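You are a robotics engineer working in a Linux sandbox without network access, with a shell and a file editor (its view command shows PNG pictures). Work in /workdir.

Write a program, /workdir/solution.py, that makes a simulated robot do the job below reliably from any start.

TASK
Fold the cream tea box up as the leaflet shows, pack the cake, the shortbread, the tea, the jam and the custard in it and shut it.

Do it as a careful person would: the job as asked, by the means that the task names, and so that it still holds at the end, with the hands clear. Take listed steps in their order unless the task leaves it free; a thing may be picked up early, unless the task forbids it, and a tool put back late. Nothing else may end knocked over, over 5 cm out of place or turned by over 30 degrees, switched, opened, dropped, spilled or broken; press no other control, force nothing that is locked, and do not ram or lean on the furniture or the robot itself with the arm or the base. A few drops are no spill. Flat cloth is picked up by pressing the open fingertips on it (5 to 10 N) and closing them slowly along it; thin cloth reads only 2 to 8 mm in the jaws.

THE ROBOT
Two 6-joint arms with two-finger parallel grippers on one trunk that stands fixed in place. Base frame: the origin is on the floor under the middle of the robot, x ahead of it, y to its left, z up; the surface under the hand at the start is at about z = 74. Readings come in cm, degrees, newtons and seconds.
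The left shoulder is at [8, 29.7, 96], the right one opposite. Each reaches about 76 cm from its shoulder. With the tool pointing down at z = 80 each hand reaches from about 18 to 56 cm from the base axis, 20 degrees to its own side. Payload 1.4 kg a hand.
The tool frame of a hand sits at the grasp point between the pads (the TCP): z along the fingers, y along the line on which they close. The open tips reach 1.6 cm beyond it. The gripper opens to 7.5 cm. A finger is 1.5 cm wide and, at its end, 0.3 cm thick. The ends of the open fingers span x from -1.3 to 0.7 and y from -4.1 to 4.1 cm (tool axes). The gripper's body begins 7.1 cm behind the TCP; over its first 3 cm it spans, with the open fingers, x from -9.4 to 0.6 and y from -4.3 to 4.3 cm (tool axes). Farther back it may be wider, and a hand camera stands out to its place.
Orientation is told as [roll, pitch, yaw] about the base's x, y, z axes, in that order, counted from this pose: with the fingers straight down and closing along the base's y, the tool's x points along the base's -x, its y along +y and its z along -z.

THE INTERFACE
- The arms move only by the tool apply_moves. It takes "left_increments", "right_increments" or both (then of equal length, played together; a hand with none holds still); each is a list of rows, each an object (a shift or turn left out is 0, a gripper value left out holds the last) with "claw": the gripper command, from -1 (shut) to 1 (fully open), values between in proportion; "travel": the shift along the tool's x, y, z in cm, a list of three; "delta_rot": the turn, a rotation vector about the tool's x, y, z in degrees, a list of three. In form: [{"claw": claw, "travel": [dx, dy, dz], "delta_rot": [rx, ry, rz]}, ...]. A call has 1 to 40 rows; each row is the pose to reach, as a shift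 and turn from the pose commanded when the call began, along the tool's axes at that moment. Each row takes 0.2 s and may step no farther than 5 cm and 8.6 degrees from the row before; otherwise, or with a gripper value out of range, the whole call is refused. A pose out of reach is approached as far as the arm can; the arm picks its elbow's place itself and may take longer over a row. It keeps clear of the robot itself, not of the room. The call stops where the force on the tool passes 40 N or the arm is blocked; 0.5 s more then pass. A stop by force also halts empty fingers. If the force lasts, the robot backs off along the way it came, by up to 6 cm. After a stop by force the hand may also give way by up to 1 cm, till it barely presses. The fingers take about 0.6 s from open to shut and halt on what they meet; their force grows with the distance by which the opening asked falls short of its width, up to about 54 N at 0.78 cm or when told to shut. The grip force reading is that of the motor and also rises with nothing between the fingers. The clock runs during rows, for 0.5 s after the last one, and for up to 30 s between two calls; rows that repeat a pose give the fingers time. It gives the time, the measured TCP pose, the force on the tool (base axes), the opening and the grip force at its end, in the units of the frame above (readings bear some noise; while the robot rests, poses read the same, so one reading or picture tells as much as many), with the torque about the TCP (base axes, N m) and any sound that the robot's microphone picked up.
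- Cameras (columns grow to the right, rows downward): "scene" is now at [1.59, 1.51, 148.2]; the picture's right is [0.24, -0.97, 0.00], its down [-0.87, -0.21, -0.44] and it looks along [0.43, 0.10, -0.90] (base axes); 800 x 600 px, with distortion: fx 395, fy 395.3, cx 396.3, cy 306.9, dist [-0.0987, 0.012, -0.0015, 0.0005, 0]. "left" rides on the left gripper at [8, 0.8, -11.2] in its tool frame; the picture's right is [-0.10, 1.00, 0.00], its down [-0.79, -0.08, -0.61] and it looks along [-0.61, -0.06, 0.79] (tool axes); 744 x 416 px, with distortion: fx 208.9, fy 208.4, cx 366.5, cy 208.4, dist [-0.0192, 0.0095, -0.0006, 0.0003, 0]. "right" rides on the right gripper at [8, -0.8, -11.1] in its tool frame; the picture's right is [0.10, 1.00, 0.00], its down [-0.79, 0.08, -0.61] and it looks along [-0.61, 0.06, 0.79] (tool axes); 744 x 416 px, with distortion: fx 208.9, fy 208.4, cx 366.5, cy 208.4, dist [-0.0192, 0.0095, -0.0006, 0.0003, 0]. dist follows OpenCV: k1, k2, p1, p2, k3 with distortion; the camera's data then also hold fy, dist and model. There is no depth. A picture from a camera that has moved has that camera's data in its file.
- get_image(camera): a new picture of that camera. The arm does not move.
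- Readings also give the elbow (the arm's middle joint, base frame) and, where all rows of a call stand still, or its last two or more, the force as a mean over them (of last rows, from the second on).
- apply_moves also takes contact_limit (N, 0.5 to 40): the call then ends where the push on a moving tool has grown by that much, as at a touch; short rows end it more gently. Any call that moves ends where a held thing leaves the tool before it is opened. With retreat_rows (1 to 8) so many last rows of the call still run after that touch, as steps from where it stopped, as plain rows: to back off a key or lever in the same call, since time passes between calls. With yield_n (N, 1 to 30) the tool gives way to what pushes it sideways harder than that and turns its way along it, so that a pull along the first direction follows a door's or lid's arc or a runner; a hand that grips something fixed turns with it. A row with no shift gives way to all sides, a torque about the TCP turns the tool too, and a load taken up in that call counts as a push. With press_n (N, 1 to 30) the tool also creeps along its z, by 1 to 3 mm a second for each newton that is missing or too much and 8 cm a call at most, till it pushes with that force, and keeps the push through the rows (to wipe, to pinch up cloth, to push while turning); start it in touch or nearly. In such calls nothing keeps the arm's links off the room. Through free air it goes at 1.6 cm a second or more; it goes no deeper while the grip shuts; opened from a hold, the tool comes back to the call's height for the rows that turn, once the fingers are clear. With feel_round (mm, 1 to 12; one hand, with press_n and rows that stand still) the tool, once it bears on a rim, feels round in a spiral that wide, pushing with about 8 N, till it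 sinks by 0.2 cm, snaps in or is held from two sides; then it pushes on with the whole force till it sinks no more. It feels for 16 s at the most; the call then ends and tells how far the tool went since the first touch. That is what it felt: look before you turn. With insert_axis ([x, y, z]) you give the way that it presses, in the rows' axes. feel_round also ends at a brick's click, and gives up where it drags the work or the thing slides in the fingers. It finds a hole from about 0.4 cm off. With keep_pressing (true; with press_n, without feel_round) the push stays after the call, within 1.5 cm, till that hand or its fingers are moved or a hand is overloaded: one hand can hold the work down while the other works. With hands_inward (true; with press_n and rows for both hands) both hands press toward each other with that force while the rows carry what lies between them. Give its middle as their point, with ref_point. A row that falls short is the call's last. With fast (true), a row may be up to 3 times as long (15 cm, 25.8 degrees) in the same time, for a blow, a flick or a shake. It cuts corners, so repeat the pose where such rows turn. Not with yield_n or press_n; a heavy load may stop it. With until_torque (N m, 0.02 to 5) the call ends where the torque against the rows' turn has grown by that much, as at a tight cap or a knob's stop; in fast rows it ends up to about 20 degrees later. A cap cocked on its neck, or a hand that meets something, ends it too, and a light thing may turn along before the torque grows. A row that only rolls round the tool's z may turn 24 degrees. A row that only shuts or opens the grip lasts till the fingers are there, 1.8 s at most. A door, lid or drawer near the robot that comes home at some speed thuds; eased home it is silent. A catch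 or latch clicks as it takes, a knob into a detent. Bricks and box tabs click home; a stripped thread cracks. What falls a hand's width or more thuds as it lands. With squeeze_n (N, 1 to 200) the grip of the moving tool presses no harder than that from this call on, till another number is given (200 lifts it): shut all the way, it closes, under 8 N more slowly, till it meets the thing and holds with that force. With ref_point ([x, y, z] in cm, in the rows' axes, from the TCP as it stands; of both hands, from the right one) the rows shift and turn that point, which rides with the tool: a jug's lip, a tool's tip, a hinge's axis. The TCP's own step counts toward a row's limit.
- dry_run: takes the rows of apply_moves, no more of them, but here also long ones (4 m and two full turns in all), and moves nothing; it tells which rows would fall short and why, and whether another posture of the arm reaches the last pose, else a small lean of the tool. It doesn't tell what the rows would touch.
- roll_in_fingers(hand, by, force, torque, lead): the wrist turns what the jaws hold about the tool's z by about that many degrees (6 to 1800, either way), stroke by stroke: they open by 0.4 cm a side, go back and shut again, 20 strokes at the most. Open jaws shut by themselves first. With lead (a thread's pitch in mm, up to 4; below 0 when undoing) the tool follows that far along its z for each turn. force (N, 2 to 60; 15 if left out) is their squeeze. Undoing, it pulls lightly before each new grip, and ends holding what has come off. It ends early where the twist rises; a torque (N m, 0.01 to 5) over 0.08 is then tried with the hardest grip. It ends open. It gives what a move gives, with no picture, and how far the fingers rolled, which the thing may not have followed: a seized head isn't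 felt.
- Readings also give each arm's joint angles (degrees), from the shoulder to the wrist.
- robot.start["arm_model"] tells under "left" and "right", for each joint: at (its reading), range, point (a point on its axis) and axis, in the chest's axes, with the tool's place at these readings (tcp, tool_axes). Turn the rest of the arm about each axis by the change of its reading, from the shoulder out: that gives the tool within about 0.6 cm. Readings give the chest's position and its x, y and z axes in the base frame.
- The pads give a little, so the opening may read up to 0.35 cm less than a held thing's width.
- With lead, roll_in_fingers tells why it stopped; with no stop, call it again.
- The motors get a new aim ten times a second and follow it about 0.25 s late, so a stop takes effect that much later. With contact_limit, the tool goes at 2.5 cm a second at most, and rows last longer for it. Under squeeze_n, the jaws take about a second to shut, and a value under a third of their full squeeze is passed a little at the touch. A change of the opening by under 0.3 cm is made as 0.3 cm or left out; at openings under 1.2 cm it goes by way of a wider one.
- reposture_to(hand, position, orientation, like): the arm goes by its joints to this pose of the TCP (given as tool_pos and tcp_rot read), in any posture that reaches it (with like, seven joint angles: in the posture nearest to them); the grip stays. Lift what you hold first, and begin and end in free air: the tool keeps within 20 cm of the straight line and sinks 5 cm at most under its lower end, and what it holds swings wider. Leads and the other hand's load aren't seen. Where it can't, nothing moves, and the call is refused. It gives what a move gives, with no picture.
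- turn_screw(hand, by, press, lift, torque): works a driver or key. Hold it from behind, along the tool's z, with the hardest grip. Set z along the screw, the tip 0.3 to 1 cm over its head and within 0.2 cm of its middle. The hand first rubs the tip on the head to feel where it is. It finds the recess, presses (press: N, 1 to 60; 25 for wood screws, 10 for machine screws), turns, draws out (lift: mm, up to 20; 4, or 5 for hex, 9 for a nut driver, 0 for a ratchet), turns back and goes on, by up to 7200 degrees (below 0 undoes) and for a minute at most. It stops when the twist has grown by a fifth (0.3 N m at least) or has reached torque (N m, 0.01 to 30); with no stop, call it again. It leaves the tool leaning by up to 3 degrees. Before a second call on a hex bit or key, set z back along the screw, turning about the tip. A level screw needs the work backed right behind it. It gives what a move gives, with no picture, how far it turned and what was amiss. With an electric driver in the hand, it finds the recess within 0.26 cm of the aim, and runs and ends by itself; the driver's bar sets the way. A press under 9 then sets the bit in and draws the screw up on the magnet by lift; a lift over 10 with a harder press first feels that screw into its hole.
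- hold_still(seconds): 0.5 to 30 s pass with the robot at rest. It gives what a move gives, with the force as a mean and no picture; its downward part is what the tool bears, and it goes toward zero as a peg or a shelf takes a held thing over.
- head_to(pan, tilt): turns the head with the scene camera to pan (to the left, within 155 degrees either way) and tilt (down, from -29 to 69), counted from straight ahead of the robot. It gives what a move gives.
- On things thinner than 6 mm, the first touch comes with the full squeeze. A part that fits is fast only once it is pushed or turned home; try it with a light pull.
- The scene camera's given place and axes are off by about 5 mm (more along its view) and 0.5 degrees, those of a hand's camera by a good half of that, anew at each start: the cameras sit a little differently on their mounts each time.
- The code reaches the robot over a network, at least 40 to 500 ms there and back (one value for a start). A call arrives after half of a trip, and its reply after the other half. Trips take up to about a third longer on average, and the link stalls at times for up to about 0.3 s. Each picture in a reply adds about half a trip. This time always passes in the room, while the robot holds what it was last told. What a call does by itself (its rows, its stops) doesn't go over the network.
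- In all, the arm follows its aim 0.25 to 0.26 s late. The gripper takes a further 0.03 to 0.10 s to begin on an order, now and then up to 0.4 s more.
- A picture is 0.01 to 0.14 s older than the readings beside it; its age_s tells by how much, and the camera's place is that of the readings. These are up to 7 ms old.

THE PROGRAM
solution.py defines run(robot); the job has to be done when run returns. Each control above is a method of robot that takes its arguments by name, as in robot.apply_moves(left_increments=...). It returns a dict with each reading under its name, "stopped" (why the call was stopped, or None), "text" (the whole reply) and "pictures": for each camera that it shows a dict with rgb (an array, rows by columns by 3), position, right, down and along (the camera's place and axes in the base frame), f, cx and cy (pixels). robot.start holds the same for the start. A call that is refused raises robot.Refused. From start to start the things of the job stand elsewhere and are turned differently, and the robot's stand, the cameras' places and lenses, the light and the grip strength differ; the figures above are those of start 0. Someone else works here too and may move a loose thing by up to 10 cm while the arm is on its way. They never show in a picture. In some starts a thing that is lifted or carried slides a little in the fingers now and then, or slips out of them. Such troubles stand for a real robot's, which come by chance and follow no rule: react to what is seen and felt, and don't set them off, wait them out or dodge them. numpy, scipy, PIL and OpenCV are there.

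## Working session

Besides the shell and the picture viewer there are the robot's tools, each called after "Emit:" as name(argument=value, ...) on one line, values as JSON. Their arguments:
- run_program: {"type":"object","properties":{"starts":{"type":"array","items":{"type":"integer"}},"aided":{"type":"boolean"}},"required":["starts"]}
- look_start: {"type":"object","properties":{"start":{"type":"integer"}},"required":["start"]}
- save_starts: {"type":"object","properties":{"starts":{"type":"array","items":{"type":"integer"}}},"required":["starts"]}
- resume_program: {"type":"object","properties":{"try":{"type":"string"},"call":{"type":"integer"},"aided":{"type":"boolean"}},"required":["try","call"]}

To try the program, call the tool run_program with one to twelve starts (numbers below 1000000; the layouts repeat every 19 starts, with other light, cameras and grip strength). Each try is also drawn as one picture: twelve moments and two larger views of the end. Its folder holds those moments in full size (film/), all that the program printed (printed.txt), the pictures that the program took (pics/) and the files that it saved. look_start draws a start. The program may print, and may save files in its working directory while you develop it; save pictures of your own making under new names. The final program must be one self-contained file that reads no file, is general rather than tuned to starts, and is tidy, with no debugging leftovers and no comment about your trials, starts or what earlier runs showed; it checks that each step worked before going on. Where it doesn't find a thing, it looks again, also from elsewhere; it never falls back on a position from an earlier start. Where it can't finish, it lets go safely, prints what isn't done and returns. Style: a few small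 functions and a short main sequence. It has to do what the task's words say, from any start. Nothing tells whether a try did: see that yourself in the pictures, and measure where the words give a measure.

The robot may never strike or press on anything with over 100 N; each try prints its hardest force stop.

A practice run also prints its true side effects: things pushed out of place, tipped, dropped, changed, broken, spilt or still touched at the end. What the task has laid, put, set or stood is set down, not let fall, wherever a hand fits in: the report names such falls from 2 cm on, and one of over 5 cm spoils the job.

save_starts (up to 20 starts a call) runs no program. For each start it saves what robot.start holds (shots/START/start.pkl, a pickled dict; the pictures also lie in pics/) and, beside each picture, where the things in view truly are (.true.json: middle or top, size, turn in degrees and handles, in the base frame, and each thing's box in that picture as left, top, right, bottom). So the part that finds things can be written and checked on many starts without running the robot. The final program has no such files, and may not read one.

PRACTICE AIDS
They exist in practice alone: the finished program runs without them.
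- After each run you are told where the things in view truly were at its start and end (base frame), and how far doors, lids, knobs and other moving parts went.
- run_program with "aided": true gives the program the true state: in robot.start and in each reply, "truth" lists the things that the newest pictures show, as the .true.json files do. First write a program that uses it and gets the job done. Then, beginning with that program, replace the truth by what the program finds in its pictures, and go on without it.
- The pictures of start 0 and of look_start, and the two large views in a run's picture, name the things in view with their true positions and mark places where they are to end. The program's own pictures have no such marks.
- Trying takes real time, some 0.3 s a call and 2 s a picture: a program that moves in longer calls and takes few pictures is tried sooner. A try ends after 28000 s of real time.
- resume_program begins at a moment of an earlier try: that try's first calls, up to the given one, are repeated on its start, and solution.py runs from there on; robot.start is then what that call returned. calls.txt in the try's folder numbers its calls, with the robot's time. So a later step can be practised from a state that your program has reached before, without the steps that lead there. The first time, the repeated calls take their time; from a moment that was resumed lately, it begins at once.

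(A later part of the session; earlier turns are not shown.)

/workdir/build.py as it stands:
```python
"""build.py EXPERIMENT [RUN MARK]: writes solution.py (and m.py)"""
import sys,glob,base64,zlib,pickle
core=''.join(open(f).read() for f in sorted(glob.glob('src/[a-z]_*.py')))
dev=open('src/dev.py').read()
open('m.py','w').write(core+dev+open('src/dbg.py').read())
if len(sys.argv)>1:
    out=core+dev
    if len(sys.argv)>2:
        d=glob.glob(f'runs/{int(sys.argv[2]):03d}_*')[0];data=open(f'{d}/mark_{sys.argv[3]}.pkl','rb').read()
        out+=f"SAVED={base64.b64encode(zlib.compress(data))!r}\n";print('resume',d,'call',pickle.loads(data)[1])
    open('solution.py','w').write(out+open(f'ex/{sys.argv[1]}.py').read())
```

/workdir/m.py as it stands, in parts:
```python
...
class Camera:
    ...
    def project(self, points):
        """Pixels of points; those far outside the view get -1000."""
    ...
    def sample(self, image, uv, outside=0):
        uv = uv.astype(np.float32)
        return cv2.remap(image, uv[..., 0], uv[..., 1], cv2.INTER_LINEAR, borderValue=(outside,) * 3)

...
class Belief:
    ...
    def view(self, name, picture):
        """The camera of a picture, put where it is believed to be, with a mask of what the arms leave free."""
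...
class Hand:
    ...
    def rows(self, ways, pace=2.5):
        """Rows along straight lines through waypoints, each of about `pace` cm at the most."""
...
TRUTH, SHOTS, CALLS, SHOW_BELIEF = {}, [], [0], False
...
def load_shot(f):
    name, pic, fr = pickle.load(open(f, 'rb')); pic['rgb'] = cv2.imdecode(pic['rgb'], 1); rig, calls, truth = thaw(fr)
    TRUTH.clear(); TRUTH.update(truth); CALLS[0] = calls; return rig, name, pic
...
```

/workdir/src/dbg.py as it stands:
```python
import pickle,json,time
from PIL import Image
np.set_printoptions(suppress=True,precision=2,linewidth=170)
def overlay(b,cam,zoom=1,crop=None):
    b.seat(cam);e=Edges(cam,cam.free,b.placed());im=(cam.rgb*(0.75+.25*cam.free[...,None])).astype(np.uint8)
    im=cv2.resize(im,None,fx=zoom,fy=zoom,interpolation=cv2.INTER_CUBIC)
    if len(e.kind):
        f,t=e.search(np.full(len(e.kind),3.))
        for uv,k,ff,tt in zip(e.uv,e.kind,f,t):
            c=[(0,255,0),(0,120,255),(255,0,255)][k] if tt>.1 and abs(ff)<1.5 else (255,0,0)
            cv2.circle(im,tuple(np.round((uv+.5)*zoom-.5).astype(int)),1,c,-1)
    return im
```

Emit:
run_program(starts=[16,4,14,5,3,10], aided=true)

```text
start 16: the program ran to its end; ended at 71 s after 47 calls; force stops 0; side effects: none; picture: runs/062_start16/film.png
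truly, at the start (base frame, cm): cream tea box middle [28.1, -14.9, 74.1], turned 174.0 degrees; cake middle [54.6, 18.5, 75.2], turned 78.0 degrees; cream tea box inside top [28.1, -15.1, 74.3], turned 174.0 degrees; shortbread middle [38.5, 10.9, 75.0], turned -24.0 degrees; tea middle [22.0, 13.4, 74.9], turned -13.0 degrees; jam middle [34.5, 18.1, 75.0], turned -138.0 degrees; custard middle [32.5, 29.8, 75.2], turned 160.0 degrees; cream tea box front wall middle [29.3, -4.2, 74.1], turned to -0.0 degrees (shut 90.0, open 0.0); cream tea box wall top middle [29.6, -1.2, 74.1], turned to -0.0 degrees (shut 90.0, open 0.0); cream tea box left front ear middle [41.5, -5.6, 74.1], turned to -0.0 degrees (shut 90.0, open 0.0); cream tea box inner wall middle [29.9, 1.7, 74.1], turned to -0.0 degrees (shut 90.0, open 0.0); cream tea box left side middle [40.4, -16.3, 74.1], turned to 0.0 degrees (shut 90.0, open 0.0); cream tea box right front ear middle [17.1, -2.9, 74.1], turned to -0.0 degrees (shut 90.0, open 0.0); cream tea box right side middle [15.9, -13.6, 74.1], turned to -0.0 degrees (shut 90.0, open 0.0); cream tea box back wall middle [26.9, -25.7, 74.1], turned to -0.0 degrees (shut 90.0, open 0.0); cream tea box left back ear middle [39.2, -27.0, 74.1], turned to 0.0 degrees (shut 90.0, open 0.0)
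truly, at the end (base frame, cm): cream tea box middle [28.1, -14.9, 74.2], turned 174.0 degrees; cake middle [54.6, 18.5, 75.2], turned 78.0 degrees; cream tea box inside top [28.1, -15.1, 74.3], turned 174.0 degrees; shortbread middle [38.5, 10.9, 75.0], turned -24.0 degrees; tea middle [22.0, 13.4, 74.9], turned -13.0 degrees; jam middle [34.5, 18.1, 75.0], turned -138.0 degrees; custard middle [32.5, 29.8, 75.2], turned 160.0 degrees; cream tea box lid flap middle [24.8, -45.7, 74.1], turned to 0.0 degrees (shut 90.0, open 0.0); cream tea box inner wall middle [29.9, 1.7, 74.2], turned to -0.0 degrees (shut 90.0, open 0.0); cream tea box lid middle [25.8, -35.9, 74.1], turned to 0.0 degrees (shut 90.0, open 0.0); cream tea box wall top middle [29.6, -1.2, 74.2], turned to 0.2 degrees (shut 90.0, open 0.0); cream tea box left lid wing middle [37.0, -37.5, 74.1], turned to 0.0 degrees (shut 90.0, open 0.0); cream tea box front wall middle [29.3, -4.2, 74.2], turned to -0.0 degrees (shut 90.0, open 0.0); cream tea box back wall middle [26.9, -25.7, 74.1], turned to 0.0 degrees (shut 90.0, open 0.0); cream tea box left front ear middle [41.5, -5.6, 74.2], turned to 0.0 degrees (shut 90.0, open 0.0); cream tea box right front ear middle [17.1, -2.9, 74.2], turned to 0.0 degrees (shut 90.0, open 0.0)
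truly, parts that move: cream tea box front wall turns from 90 (shut) to 0 (open) degrees: -0 at the start, -0 to -0 on the way, -0 at the end; cream tea box wall top turns from 90 (shut) to 0 (open) degrees: -0 at the start, -0 to 0.2 on the way, 0.2 at the end; cream tea box left front ear turns from 90 (shut) to 0 (open) degrees: -0 at the start, -0 to -0 on the way, 0 at the end; cream tea box inner wall turns from 90 (shut) to 0 (open) degrees: -0 at the start, -0 to -0 on the way, -0 at the end; cream tea box left side turns from 90 (shut) to 0 (open) degrees: 0 at the start, 0 to 0 on the way, 0 at the end; cream tea box right front ear turns from 90 (shut) to 0 (open) degrees: -0 at the start, -0 to -0 on the way, 0 at the end; cream tea box right side turns from 90 (shut) to 0 (open) degrees: -0 at the start, -0 to -0 on the way, 0 at the end; cream tea box back wall turns from 90 (shut) to 0 (open) degrees: -0 at the start, -0 to -0 on the way, 0 at the end
scene 0.6079641 0.6887755102040817
 | 5 [ 28.1 -14.9  -6. ] err [ 0.3  0.3 -0.4]
R [0.7 0.5 0.7 0.7]
touch right 0.00@4 -0.04@10 -0.06@14 -0.11@22 lean 0
=== MARK touchright | 21 [ 28.1 -14.9  -6. ] err [-0.2  0.  -0.5]
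L [0.4 0.9 0.9]
touch left -0.12@2 -0.53@6 -0.69@10 -0.83@18 lean 0
=== MARK touchleft | 36 [ 28.1 -14.9  -6. ] err [-0.6  0.5  0.2]
 | 47 [ 28.1 -14.9  -6. ] err [-0.8  0.6  0.7]

start 4: the program ran to its end; ended at 74 s after 45 calls; force stops 0; side effects: none; picture: runs/062_start4/film.png
truly, at the start (base frame, cm): cream tea box middle [32.5, -9.1, 74.1], turned 147.0 degrees; cake middle [25.2, 30.5, 75.2], turned -166.0 degrees; cream tea box inside top [32.4, -9.2, 74.3], turned 147.0 degrees; shortbread middle [46.8, 20.2, 75.0], turned 110.0 degrees; tea middle [25.9, 16.0, 74.9], turned 123.0 degrees; jam middle [38.4, 17.5, 75.0], turned 0.0 degrees; custard middle [43.0, 36.0, 75.2], turned 102.0 degrees; cream tea box right side middle [22.2, -2.3, 74.1], turned to 0.0 degrees (shut 90.0, open 0.0); cream tea box right front ear middle [28.1, 6.7, 74.1], turned to -0.0 degrees (shut 90.0, open 0.0); cream tea box right back ear middle [16.3, -11.4, 74.1], turned to 0.0 degrees (shut 90.0, open 0.0); cream tea box front wall middle [38.4, 0.0, 74.1], turned to -0.0 degrees (shut 90.0, open 0.0); cream tea box back wall middle [26.6, -18.1, 74.1], turned to -0.0 degrees (shut 90.0, open 0.0); cream tea box wall top middle [40.1, 2.5, 74.1], turned to -0.0 degrees (shut 90.0, open 0.0); cream tea box inner wall middle [41.7, 5.0, 74.1], turned to -0.0 degrees (shut 90.0, open 0.0); cream tea box left side middle [42.8, -15.8, 74.1], turned to 0.0 degrees (shut 90.0, open 0.0); cream tea box left front ear middle [48.7, -6.8, 74.1], turned to -0.0 degrees (shut 90.0, open 0.0)
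truly, at the end (base frame, cm): cream tea box middle [32.5, -9.1, 74.2], turned 147.0 degrees; cake middle [25.2, 30.5, 75.2], turned -166.0 degrees; cream tea box inside top [32.4, -9.2, 74.3], turned 147.0 degrees; shortbread middle [46.8, 20.2, 75.0], turned 110.0 degrees; tea middle [25.9, 16.0, 74.9], turned 123.0 degrees; jam middle [38.4, 17.5, 75.0], turned 0.0 degrees; custard middle [43.0, 36.0, 75.2], turned 102.0 degrees; cream tea box lid flap middle [15.6, -35.0, 74.1], turned to 0.0 degrees (shut 90.0, open 0.0); cream tea box inner wall middle [41.7, 5.0, 74.2], turned to 0.0 degrees (shut 90.0, open 0.0); cream tea box left lid wing middle [30.2, -33.2, 74.1], turned to 0.0 degrees (shut 90.0, open 0.0); cream tea box lid middle [21.0, -26.8, 74.1], turned to 0.0 degrees (shut 90.0, open 0.0); cream tea box right front ear middle [28.1, 6.7, 74.2], turned to 0.0 degrees (shut 90.0, open 0.0); cream tea box wall top middle [40.1, 2.5, 74.2], turned to 0.2 degrees (shut 90.0, open 0.0); cream tea box front wall middle [38.4, 0.0, 74.2], turned to -0.0 degrees (shut 90.0, open 0.0); cream tea box left back ear middle [36.9, -24.8, 74.2], turned to 0.0 degrees (shut 90.0, open 0.0); cream tea box back wall middle [26.6, -18.1, 74.2], turned to 0.0 degrees (shut 90.0, open 0.0)
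truly, parts that move: cream tea box right side turns from 90 (shut) to 0 (open) degrees: 0 at the start, 0 to 0 on the way, 0 at the end; cream tea box right front ear turns from 90 (shut) to 0 (open) degrees: -0 at the start, -0 to -0 on the way, 0 at the end; cream tea box right back ear turns from 90 (shut) to 0 (open) degrees: 0 at the start, 0 to 0 on the way, 0 at the end; cream tea box front wall turns from 90 (shut) to 0 (open) degrees: -0 at the start, -0 to -0 on the way, -0 at the end; cream tea box back wall turns from 90 (shut) to 0 (open) degrees: -0 at the start, -0 to -0 on the way, 0 at the end; cream tea box wall top turns from 90 (shut) to 0 (open) degrees: -0 at the start, -0 to 0.2 on the way, 0.2 at the end; cream tea box inner wall turns from 90 (shut) to 0 (open) degrees: -0 at the start, -0 to -0 on the way, 0 at the end; cream tea box left side turns from 90 (shut) to 0 (open) degrees: 0 at the start, 0 to 0 on the way, 0 at the end
scene 0.6591314 0.6744186046511628
 | 5 [ 32.5  -9.1 -33. ] err [ 0.1 -0.6 -0.2]
R [0.9 0.4 0.8 0.9]
touch right -0.00@2 -0.15@7 -0.15@11 -0.15@22 lean 0
=== MARK touchright | 20 [ 32.5  -9.1 -33. ] err [0.9 0.1 0. ]
L [0.6 0.9 1. ]
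touch left 0.09@2 -0.53@7 -0.60@10 -0.75@20 lean 0
=== MARK touchleft | 34 [ 32.5  -9.1 -33. ] err [0.4 0.4 0.5]
 | 45 [ 32.5  -9.1 -33. ] err [0.  0.5 1.4]

start 14: the program ran to its end; ended at 77 s after 47 calls; force stops 0; side effects: none; picture: runs/062_start14/film.png
truly, at the start (base frame, cm): cream tea box middle [31.5, -12.4, 74.1], turned 175.0 degrees; cake middle [48.8, 9.8, 75.2], turned -103.0 degrees; cream tea box inside top [31.5, -12.6, 74.3], turned 175.0 degrees; shortbread middle [46.7, 30.6, 75.0], turned -154.0 degrees; tea middle [25.9, 15.7, 74.9], turned 72.0 degrees; jam middle [35.7, 18.8, 75.0], turned 156.0 degrees; custard middle [32.5, 31.4, 75.2], turned 44.0 degrees; cream tea box right side middle [19.3, -11.4, 74.1], turned to 0.0 degrees (shut 90.0, open 0.0); cream tea box front wall middle [32.5, -1.6, 74.1], turned to -0.0 degrees (shut 90.0, open 0.0); cream tea box right front ear middle [20.2, -0.7, 74.1], turned to -0.0 degrees (shut 90.0, open 0.0); cream tea box wall top middle [32.7, 1.3, 74.1], turned to -0.0 degrees (shut 90.0, open 0.0); cream tea box inner wall middle [33.0, 4.3, 74.1], turned to -0.0 degrees (shut 90.0, open 0.0); cream tea box back wall middle [30.6, -23.2, 74.1], turned to -0.0 degrees (shut 90.0, open 0.0); cream tea box right back ear middle [18.4, -22.1, 74.1], turned to 0.0 degrees (shut 90.0, open 0.0); cream tea box left side middle [43.8, -13.5, 74.1], turned to 0.0 degrees (shut 90.0, open 0.0); cream tea box left front ear middle [44.7, -2.8, 74.1], turned to -0.0 degrees (shut 90.0, open 0.0)
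truly, at the end (base frame, cm): cream tea box middle [31.5, -12.4, 74.2], turned 175.0 degrees; cake middle [48.8, 9.8, 75.2], turned -103.0 degrees; cream tea box inside top [31.5, -12.6, 74.3], turned 175.0 degrees; shortbread middle [46.7, 30.6, 75.0], turned -154.0 degrees; tea middle [25.9, 15.7, 74.9], turned 72.0 degrees; jam middle [35.7, 18.8, 75.0], turned 156.0 degrees; custard middle [32.5, 31.4, 75.2], turned 44.0 degrees; cream tea box lid flap middle [28.9, -43.3, 74.1], turned to -0.0 degrees (shut 90.0, open 0.0); cream tea box inner wall middle [33.0, 4.3, 74.2], turned to -0.0 degrees (shut 90.0, open 0.0); cream tea box right lid wing middle [18.5, -32.8, 74.1], turned to 0.0 degrees (shut 90.0, open 0.0); cream tea box lid middle [29.7, -33.5, 74.1], turned to 0.0 degrees (shut 90.0, open 0.0); cream tea box wall top middle [32.7, 1.3, 74.2], turned to 0.2 degrees (shut 90.0, open 0.0); cream tea box left lid wing middle [40.9, -34.8, 74.1], turned to 0.0 degrees (shut 90.0, open 0.0); cream tea box front wall middle [32.5, -1.6, 74.1], turned to -0.0 degrees (shut 90.0, open 0.0); cream tea box right front ear middle [20.2, -0.7, 74.2], turned to 0.0 degrees (shut 90.0, open 0.0); cream tea box back wall middle [30.6, -23.2, 74.1], turned to -0.0 degrees (shut 90.0, open 0.0)
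truly, parts that move: cream tea box right side turns from 90 (shut) to 0 (open) degrees: 0 at the start, 0 to 0 on the way, 0 at the end; cream tea box front wall turns from 90 (shut) to 0 (open) degrees: -0 at the start, -0 to -0 on the way, -0 at the end; cream tea box right front ear turns from 90 (shut) to 0 (open) degrees: -0 at the start, -0 to -0 on the way, 0 at the end; cream tea box wall top turns from 90 (shut) to 0 (open) degrees: -0 at the start, -0 to 0.2 on the way, 0.2 at the end; cream tea box inner wall turns from 90 (shut) to 0 (open) degrees: -0 at the start, -0 to -0 on the way, -0 at the end; cream tea box back wall turns from 90 (shut) to 0 (open) degrees: -0 at the start, -0 to -0 on the way, -0 at the end; cream tea box right back ear turns from 90 (shut) to 0 (open) degrees: 0 at the start, 0 to 0 on the way, 0 at the end; cream tea box left side turns from 90 (shut) to 0 (open) degrees: 0 at the start, 0 to 0 on the way, 0 at the end
scene 0.65501606 0.7142857142857143
 | 5 [ 31.5 -12.4  -5. ] err [ 0.2 -0.5  0.1]
R [0.9 0.6 0.8 0.9]
touch right 0.03@2 -0.07@7 -0.14@11 -0.25@20 lean 0
=== MARK touchright | 20 [ 31.5 -12.4  -5. ] err [-0.9 -0.4 -0.1]
L [0.8 0.9 1. ]
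touch left -0.07@2 -0.23@7 -0.30@12 -0.47@20 lean 0
=== MARK touchleft | 36 [ 31.5 -12.4  -5. ] err [-0.8 -0.3 -0.2]
 | 47 [ 31.5 -12.4  -5. ] err [-0.7 -0.3 -0.5]

start 5: the program ran to its end; ended at 69 s after 46 calls; force stops 0; side effects: none; picture: runs/062_start5/film.png
truly, at the start (base frame, cm): cream tea box middle [45.4, -21.0, 74.1], turned 132.0 degrees; cake middle [54.9, 7.4, 75.2], turned -48.0 degrees; cream tea box inside top [45.3, -21.1, 74.3], turned 132.0 degrees; shortbread middle [32.3, 4.3, 75.0], turned 96.0 degrees; tea middle [39.9, 19.5, 74.9], turned 128.0 degrees; jam middle [49.0, 19.8, 75.0], turned -77.0 degrees; custard middle [70.2, 7.3, 75.2], turned 175.0 degrees; cream tea box right side middle [37.2, -11.9, 74.1], turned to 0.0 degrees (shut 90.0, open 0.0); cream tea box right back ear middle [29.2, -19.1, 74.1], turned to 0.0 degrees (shut 90.0, open 0.0); cream tea box right front ear middle [45.1, -4.7, 74.1], turned to -0.0 degrees (shut 90.0, open 0.0); cream tea box back wall middle [37.4, -28.3, 74.1], turned to -0.0 degrees (shut 90.0, open 0.0); cream tea box right lid wing middle [21.9, -27.1, 74.1], turned to 0.0 degrees (shut 90.0, open 0.0); cream tea box front wall middle [53.4, -13.8, 74.1], turned to -0.0 degrees (shut 90.0, open 0.0); cream tea box lid middle [29.7, -35.2, 74.1], turned to -0.0 degrees (shut 90.0, open 0.0); cream tea box wall top middle [55.7, -11.8, 74.1], turned to -0.0 degrees (shut 90.0, open 0.0); cream tea box inner wall middle [57.8, -9.8, 74.1], turned to -0.0 degrees (shut 90.0, open 0.0)
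truly, at the end (base frame, cm): cream tea box middle [45.4, -21.0, 74.2], turned 132.0 degrees; cake middle [54.9, 7.4, 75.2], turned -48.0 degrees; cream tea box inside top [45.3, -21.1, 74.3], turned 132.0 degrees; shortbread middle [32.3, 4.3, 75.0], turned 96.0 degrees; tea middle [39.9, 19.5, 74.9], turned 128.0 degrees; jam middle [49.0, 19.8, 75.0], turned -77.0 degrees; custard middle [70.2, 7.3, 75.2], turned 175.0 degrees; cream tea box inner wall middle [57.8, -9.8, 74.2], turned to 0.0 degrees (shut 90.0, open 0.0); cream tea box lid flap middle [22.4, -41.8, 74.1], turned to -0.0 degrees (shut 90.0, open 0.0); cream tea box wall top middle [55.7, -11.8, 74.2], turned to 0.2 degrees (shut 90.0, open 0.0); cream tea box right front ear middle [45.1, -4.7, 74.2], turned to 0.0 degrees (shut 90.0, open 0.0); cream tea box front wall middle [53.5, -13.8, 74.2], turned to -0.0 degrees (shut 90.0, open 0.0); cream tea box lid middle [29.7, -35.2, 74.1], turned to 0.0 degrees (shut 90.0, open 0.0); cream tea box left lid wing middle [37.0, -43.8, 74.1], turned to 0.0 degrees (shut 90.0, open 0.0); cream tea box right lid wing middle [22.0, -27.1, 74.1], turned to 0.0 degrees (shut 90.0, open 0.0); cream tea box left front ear middle [61.6, -22.9, 74.2], turned to 0.0 degrees (shut 90.0, open 0.0)
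truly, parts that move: cream tea box right side turns from 90 (shut) to 0 (open) degrees: 0 at the start, 0 to 0 on the way, 0 at the end; cream tea box right back ear turns from 90 (shut) to 0 (open) degrees: 0 at the start, 0 to 0 on the way, 0 at the end; cream tea box right front ear turns from 90 (shut) to 0 (open) degrees: -0 at the start, -0 to -0 on the way, 0 at the end; cream tea box back wall turns from 90 (shut) to 0 (open) degrees: -0 at the start, -0 to -0 on the way, -0 at the end; cream tea box right lid wing turns from 90 (shut) to 0 (open) degrees: 0 at the start, 0 to 0 on the way, 0 at the end; cream tea box front wall turns from 90 (shut) to 0 (open) degrees: -0 at the start, -0 to -0 on the way, -0 at the end; cream tea box lid turns from 90 (shut) to 0 (open) degrees: -0 at the start, -0 to -0 on the way, 0 at the end; cream tea box wall top turns from 90 (shut) to 0 (open) degrees: -0 at the start, -0 to 0.2 on the way, 0.2 at the end
scene 0.8119315 0.8177570093457944
 | 5 [ 45.4 -21.  -48. ] err [ 0.5 -0.7  0.2]
R [0.9 0.7 0.8 0.9]
touch right 0.03@2 -0.18@8 -0.25@12 -0.35@20 lean 0
=== MARK touchright | 18 [ 45.4 -21.  -48. ] err [-0.3 -0.5 -0.1]
L [0.8 0.9 0.9]
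touch left 0.93@2 0.27@6 0.12@12 -0.08@24 lean 36
=== MARK touchleft | 35 [ 45.4 -21.  -48. ] err [ 0.1 -1.2 -0.9]
 | 46 [ 45.4 -21.  -48. ] err [ 0.1 -1.3 -1. ]

start 3: the program ran to its end; ended at 67 s after 45 calls; force stops 0; side effects: none; picture: runs/062_start3/film.png
truly, at the start (base frame, cm): cream tea box middle [38.4, -22.6, 74.1], turned -161.0 degrees; cake middle [43.0, 5.7, 75.2], turned -70.0 degrees; cream tea box inside top [38.4, -22.8, 74.3], turned -161.0 degrees; shortbread middle [47.1, 22.6, 75.0], turned 122.0 degrees; tea middle [32.4, 3.3, 74.9], turned 110.0 degrees; jam middle [26.5, 11.3, 75.0], turned -34.0 degrees; custard middle [58.4, -11.4, 75.2], turned -180.0 degrees; cream tea box right side middle [26.8, -26.7, 74.1], turned to 0.0 degrees (shut 90.0, open 0.0); cream tea box front wall middle [34.8, -12.4, 74.1], turned to -0.0 degrees (shut 90.0, open 0.0); cream tea box right front ear middle [23.2, -16.6, 74.1], turned to -0.0 degrees (shut 90.0, open 0.0); cream tea box wall top middle [33.8, -9.6, 74.1], turned to -0.0 degrees (shut 90.0, open 0.0); cream tea box back wall middle [42.0, -32.8, 74.1], turned to -0.0 degrees (shut 90.0, open 0.0); cream tea box inner wall middle [32.8, -6.8, 74.1], turned to -0.0 degrees (shut 90.0, open 0.0); cream tea box right back ear middle [30.4, -36.9, 74.1], turned to 0.0 degrees (shut 90.0, open 0.0); cream tea box left side middle [50.0, -18.5, 74.1], turned to 0.0 degrees (shut 90.0, open 0.0); cream tea box left front ear middle [46.4, -8.4, 74.1], turned to -0.0 degrees (shut 90.0, open 0.0)
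truly, at the end (base frame, cm): cream tea box middle [38.4, -22.6, 74.2], turned -161.0 degrees; cake middle [48.0, 8.8, 75.2], turned -69.0 degrees; cream tea box inside top [38.4, -22.8, 74.3], turned -161.0 degrees; shortbread middle [47.1, 22.6, 75.0], turned 122.0 degrees; tea middle [32.4, 3.3, 74.9], turned 110.0 degrees; jam middle [26.5, 11.3, 75.0], turned -34.0 degrees; custard middle [58.4, -11.4, 75.2], turned -180.0 degrees; cream tea box left side middle [50.0, -18.5, 74.2], turned to 0.0 degrees (shut 90.0, open 0.0); cream tea box left front ear middle [46.4, -8.4, 74.2], turned to 0.0 degrees (shut 90.0, open 0.0); cream tea box left back ear middle [53.6, -28.7, 74.2], turned to 0.0 degrees (shut 90.0, open 0.0); cream tea box front wall middle [34.8, -12.4, 74.2], turned to -0.0 degrees (shut 90.0, open 0.0); cream tea box wall top middle [33.8, -9.6, 74.2], turned to 0.2 degrees (shut 90.0, open 0.0); cream tea box inner wall middle [32.8, -6.8, 74.2], turned to -0.0 degrees (shut 90.0, open 0.0); cream tea box back wall middle [42.0, -32.8, 74.1], turned to 0.0 degrees (shut 90.0, open 0.0); cream tea box right lid wing middle [34.9, -46.6, 74.1], turned to 0.0 degrees (shut 90.0, open 0.0); cream tea box right back ear middle [30.4, -36.9, 74.2], turned to 0.0 degrees (shut 90.0, open 0.0)
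truly, parts that move: cream tea box right side turns from 90 (shut) to 0 (open) degrees: 0 at the start, 0 to 0 on the way, 0 at the end; cream tea box front wall turns from 90 (shut) to 0 (open) degrees: -0 at the start, -0 to -0 on the way, -0 at the end; cream tea box right front ear turns from 90 (shut) to 0 (open) degrees: -0 at the start, -0 to -0 on the way, 0 at the end; cream tea box wall top turns from 90 (shut) to 0 (open) degrees: -0 at the start, -0 to 0.2 on the way, 0.2 at the end; cream tea box back wall turns from 90 (shut) to 0 (open) degrees: -0 at the start, -0 to -0 on the way, 0 at the end; cream tea box inner wall turns from 90 (shut) to 0 (open) degrees: -0 at the start, -0 to -0 on the way, -0 at the end; cream tea box right back ear turns from 90 (shut) to 0 (open) degrees: 0 at the start, 0 to 0 on the way, 0 at the end; cream tea box left side turns from 90 (shut) to 0 (open) degrees: 0 at the start, 0 to 0 on the way, 0 at the end
scene 0.85280365 0.9815668202764977
 | 5 [ 38.4 -22.6  19. ] err [0.1 0.2 0.4]
R [0.9 0.7 0.7 0.9]
touch right 0.15@5 0.15@10 0.09@13 0.03@21 lean 0
=== MARK touchright | 19 [ 38.4 -22.6  19. ] err [-0.4 -0.5  0.3]
L [0.9 0.9 0.9]
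touch left 0.01@5 -0.04@11 -0.12@13 -0.42@21 lean 4
=== MARK touchleft | 34 [ 38.4 -22.6  19. ] err [-0.5  0.1  0.6]
 | 45 [ 38.4 -22.6  19. ] err [-0.5  0.1  0.3]

start 10: the program ran to its end; ended at 72 s after 47 calls; force stops 0; side effects: none; picture: runs/062_start10/film.png
truly, at the start (base frame, cm): cream tea box middle [44.5, -21.6, 74.1], turned -173.0 degrees; cake middle [53.9, 15.2, 75.2], turned -110.0 degrees; cream tea box inside top [44.5, -21.8, 74.3], turned -173.0 degrees; shortbread middle [62.6, 8.1, 75.0], turned 43.0 degrees; tea middle [48.0, 6.6, 74.9], turned 102.0 degrees; jam middle [37.3, 3.1, 75.0], turned 55.0 degrees; custard middle [38.2, 12.0, 75.2], turned 160.0 degrees; cream tea box right side middle [32.3, -23.0, 74.1], turned to 0.0 degrees (shut 90.0, open 0.0); cream tea box right front ear middle [31.1, -12.4, 74.1], turned to -0.0 degrees (shut 90.0, open 0.0); cream tea box front wall middle [43.3, -10.9, 74.1], turned to -0.0 degrees (shut 90.0, open 0.0); cream tea box wall top middle [42.9, -7.9, 74.1], turned to -0.0 degrees (shut 90.0, open 0.0); cream tea box right back ear middle [33.6, -33.7, 74.1], turned to 0.0 degrees (shut 90.0, open 0.0); cream tea box inner wall middle [42.6, -5.0, 74.1], turned to -0.0 degrees (shut 90.0, open 0.0); cream tea box back wall middle [45.8, -32.4, 74.1], turned to -0.0 degrees (shut 90.0, open 0.0); cream tea box left side middle [56.8, -20.2, 74.1], turned to 0.0 degrees (shut 90.0, open 0.0); cream tea box left front ear middle [55.5, -9.5, 74.1], turned to -0.0 degrees (shut 90.0, open 0.0)
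truly, at the end (base frame, cm): cream tea box middle [44.5, -21.6, 74.2], turned -173.0 degrees; cake middle [53.9, 15.2, 75.2], turned -110.0 degrees; cream tea box inside top [44.5, -21.8, 74.3], turned -173.0 degrees; shortbread middle [62.6, 8.1, 75.0], turned 43.0 degrees; tea middle [48.0, 6.6, 74.9], turned 102.0 degrees; jam middle [37.3, 3.1, 75.0], turned 55.0 degrees; custard middle [38.2, 12.0, 75.2], turned 160.0 degrees; cream tea box inner wall middle [42.6, -5.0, 74.2], turned to 0.0 degrees (shut 90.0, open 0.0); cream tea box wall top middle [42.9, -7.9, 74.2], turned to 0.2 degrees (shut 90.0, open 0.0); cream tea box front wall middle [43.3, -10.8, 74.2], turned to -0.0 degrees (shut 90.0, open 0.0); cream tea box right front ear middle [31.0, -12.4, 74.2], turned to 0.0 degrees (shut 90.0, open 0.0); cream tea box left front ear middle [55.5, -9.5, 74.2], turned to -0.0 degrees (shut 90.0, open 0.0); cream tea box right lid wing middle [35.9, -44.2, 74.1], turned to 0.0 degrees (shut 90.0, open 0.0); cream tea box right back ear middle [33.6, -33.7, 74.2], turned to 0.0 degrees (shut 90.0, open 0.0); cream tea box lid middle [47.0, -42.6, 74.1], turned to 0.0 degrees (shut 90.0, open 0.0); cream tea box right side middle [32.3, -23.0, 74.2], turned to 0.0 degrees (shut 90.0, open 0.0)
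truly, parts that move: cream tea box right side turns from 90 (shut) to 0 (open) degrees: 0 at the start, 0 to 0 on the way, 0 at the end; cream tea box right front ear turns from 90 (shut) to 0 (open) degrees: -0 at the start, -0 to -0 on the way, 0 at the end; cream tea box front wall turns from 90 (shut) to 0 (open) degrees: -0 at the start, -0 to -0 on the way, -0 at the end; cream tea box wall top turns from 90 (shut) to 0 (open) degrees: -0 at the start, -0 to 0.2 on the way, 0.2 at the end; cream tea box right back ear turns from 90 (shut) to 0 (open) degrees: 0 at the start, 0 to 0 on the way, 0 at the end; cream tea box inner wall turns from 90 (shut) to 0 (open) degrees: -0 at the start, -0 to -0 on the way, 0 at the end; cream tea box back wall turns from 90 (shut) to 0 (open) degrees: -0 at the start, -0 to -0 on the way, 0 at the end; cream tea box left side turns from 90 (shut) to 0 (open) degrees: 0 at the start, 0 to 0 on the way, 0 at the end
scene 0.9018267 0.9815668202764977
 | 5 [ 44.5 -21.6   7. ] err [ 0.1 -0.2 -0.9]
R [0.9 0.9 0.8 0.9]
touch right 0.03@2 -0.22@7 -0.29@10 -0.43@20 lean 0
=== MARK touchright | 20 [ 44.5 -21.6   7. ] err [-0.5 -0.5 -1.2]
L [0.9 0.9 0.9]
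touch left 0.54@2 -0.07@7 -0.20@14 -0.46@22 lean 12
=== MARK touchleft | 36 [ 44.5 -21.6   7. ] err [-0.9  0.2 -0.5]
 | 47 [ 44.5 -21.6   7. ] err [-0.9  0.  -0.4]
```

```bash
cd /workdir; python3 build.py; cat > t10.py <<'E'
from m import *
import glob,sys
tiles=[]
for d in sorted(glob.glob('runs/062_*')):
    f=sorted(glob.glob(d+'/shot_*scene.pkl'))[0];rig,name,pic=load_shot(f);c=rig.belief.view(name,pic)
    x,y=np.mgrid[85:5:-.22,55:-55:-.22]
    im=c.sample(c.rgb,c.project(np.stack([x,y,np.full(x.shape,74.)],-1))).copy()
    P=lambda x,y:(int((55-y)/.22),int((85-x)/.22))
    for xx in range(10,85,10): cv2.line(im,P(xx,55),P(xx,52),(0,255,255),1);cv2.putText(im,str(xx),P(xx,52),0,.35,(0,255,255))
    for xx in (50,60): cv2.line(im,P(xx,20),P(xx,-45),(0,255,255),1)
    cv2.putText(im,d[-7:],(40,20),0,.6,(255,255,0),2);tiles.append(im)
Image.fromarray(np.vstack([np.hstack(tiles[i:i+3]) for i in range(0,6,3)])).save('v/a.png')
E
python3 t10.py
```

```text
(no output)
```

View /workdir/v/a.png

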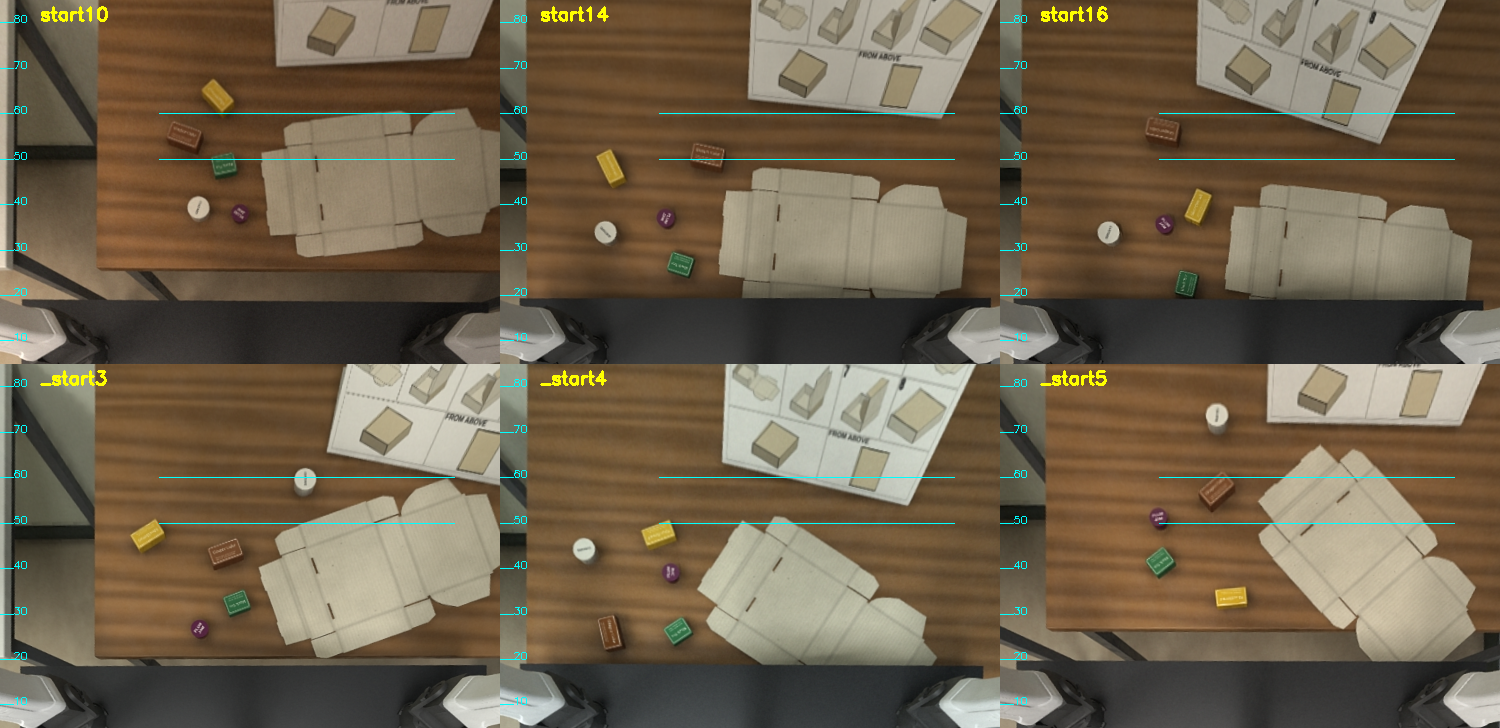

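```bash
cd /workdir; cat > t11.py <<'E'
from m import *
import glob,sys
N=['cake','shortbread','tea','jam','custard'];rows=[]
for d in sorted(glob.glob('runs/062_*')):
    fs=sorted(glob.glob(d+'/shot_*left.pkl'))[-5:];row=[]
    rig,name,pic=load_shot(sorted(glob.glob(d+'/shot_*scene.pkl'))[0]);c=rig.belief.view(name,pic);T=dict(TRUTH)
    lg=np.log(c.smooth);ch=np.stack([lg[...,0]-lg[...,1],lg[...,1]-lg[...,2],lg[...,1]],-1)
    wood=np.median(c.sample(ch,c.project(np.stack([*np.mgrid[30:60:1.,8:30:1.],np.full((30,22),74.)],-1))).reshape(-1,3),0)
    o=[]
    for n in N:
        uv=c.project(np.array(T[n]['centre'])+[0,0,1]).astype(int);row.append(cv2.resize(c.rgb[uv[1]-28:uv[1]+28,uv[0]-22:uv[0]+22],(110,140),interpolation=cv2.INTER_CUBIC))
        o.append(np.median(ch[uv[1]-6:uv[1]+7,uv[0]-6:uv[0]+7].reshape(-1,3),0)-wood)
    print(d[-7:],'scene wood',wood,*o)
    o=[]
    for n,f in zip(N,fs):
        rig,name,pic=load_shot(f);c=rig.belief.view(name,pic);uv=c.project(np.array(TRUTH[n]['centre'])+[0,0,1]).astype(int)
        row.append(cv2.getRectSubPix(c.rgb,(180,140),(float(uv[0]),float(uv[1]+10))))
        lg=np.log(c.smooth);ch=np.stack([lg[...,0]-lg[...,1],lg[...,1]-lg[...,2],lg[...,1]],-1);w=np.median(ch[60:200,200:540].reshape(-1,3),0)
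        o.append(np.median(ch[uv[1]-14:uv[1]+15,uv[0]-14:uv[0]+15].reshape(-1,3),0)-w)
    print('        hand  wood',w,*o)
    rows.append(np.hstack(row))
print([(n,T[n].get('size')) for n in N])
Image.fromarray(np.vstack(rows)).save('v/a.png')
E
python3 t11.py
```

```text
start10 scene wood [0.37 0.48 4.42] [ 0.04 -0.06 -0.07] [-0.12  0.52  0.46] [-0.75 -0.06  0.13] [ 0.11 -0.57 -0.4 ] [-0.29 -0.35  0.83]
        hand  wood [0.35 0.45 4.36] [ 0.02 -0.01 -0.07] [-0.12  0.43  0.73] [-0.89  0.01  0.2 ] [ 0.48 -0.77 -0.81] [-0.29 -0.33  0.92]
start14 scene wood [0.32 0.45 4.38] [ 0.04 -0.05 -0.  ] [-0.13  0.48  0.65] [-0.92  0.    0.23] [ 0.12 -0.59 -0.19] [-0.29 -0.35  0.81]
        hand  wood [0.31 0.41 4.55] [ 0.21  0.28 -0.17] [-0.09  0.76  0.48] [-0.9   0.01  0.42] [ 0.46 -0.89 -0.78] [-0.28 -0.31  0.67]
start16 scene wood [0.31 0.45 4.32] [ 0.06 -0.03 -0.03] [-0.13  0.53  0.68] [-0.83 -0.05  0.13] [ 0.27 -0.72 -0.45] [-0.29 -0.35  0.9 ]
        hand  wood [0.32 0.43 4.38] [ 0.05 -0.01 -0.1 ] [-0.1   0.59  0.64] [-0.89  0.02  0.32] [ 0.02 -0.43 -0.2 ] [-0.28 -0.32  0.74]
_start3 scene wood [0.29 0.44 4.54] [ 0.07 -0.03 -0.09] [-0.12  0.41  0.58] [-0.8  -0.05  0.2 ] [ 0.15 -0.64 -0.33] [-0.28 -0.35  0.76]
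        hand  wood [0.26 0.38 4.35] [-0.02 -0.13 -0.29] [-0.1   0.78  0.59] [-0.96  0.06  0.17] [ 0.54 -0.92 -0.88] [-0.26 -0.3   0.83]
_start4 scene wood [0.25 0.41 4.57] [ 0.09  0.04 -0.14] [-0.12  0.44  0.62] [-0.81 -0.05  0.34] [ 0.08 -0.58 -0.15] [-0.28 -0.33  0.81]
        hand  wood [0.3  0.43 4.53] [ 0.1   0.06 -0.17] [-0.09  0.7   0.61] [-0.9  -0.01  0.44] [ 0.13 -0.56 -0.27] [-0.26 -0.31  0.6 ]
_start5 scene wood [0.32 0.44 4.6 ] [ 0.06 -0.04 -0.09] [-0.11  0.67  0.56] [-0.81 -0.04  0.23] [ 0.16 -0.56 -0.48] [-0.29 -0.33  0.71]
        hand  wood [0.26 0.39 4.71] [ 0.09 -0.02 -0.01] [-0.19  0.67  0.59] [-0.88  0.01  0.19] [ 0.23 -0.63 -0.55] [-0.23 -0.27  0.57]
[('cake', [7.0, 4.0, 2.4]), ('shortbread', [6.6, 3.6, 2.0]), ('tea', [5.0, 4.2, 1.8]), ('jam', [3.8, 3.8, 2.0]), ('custard', [4.6, 4.6, 2.4])]
```

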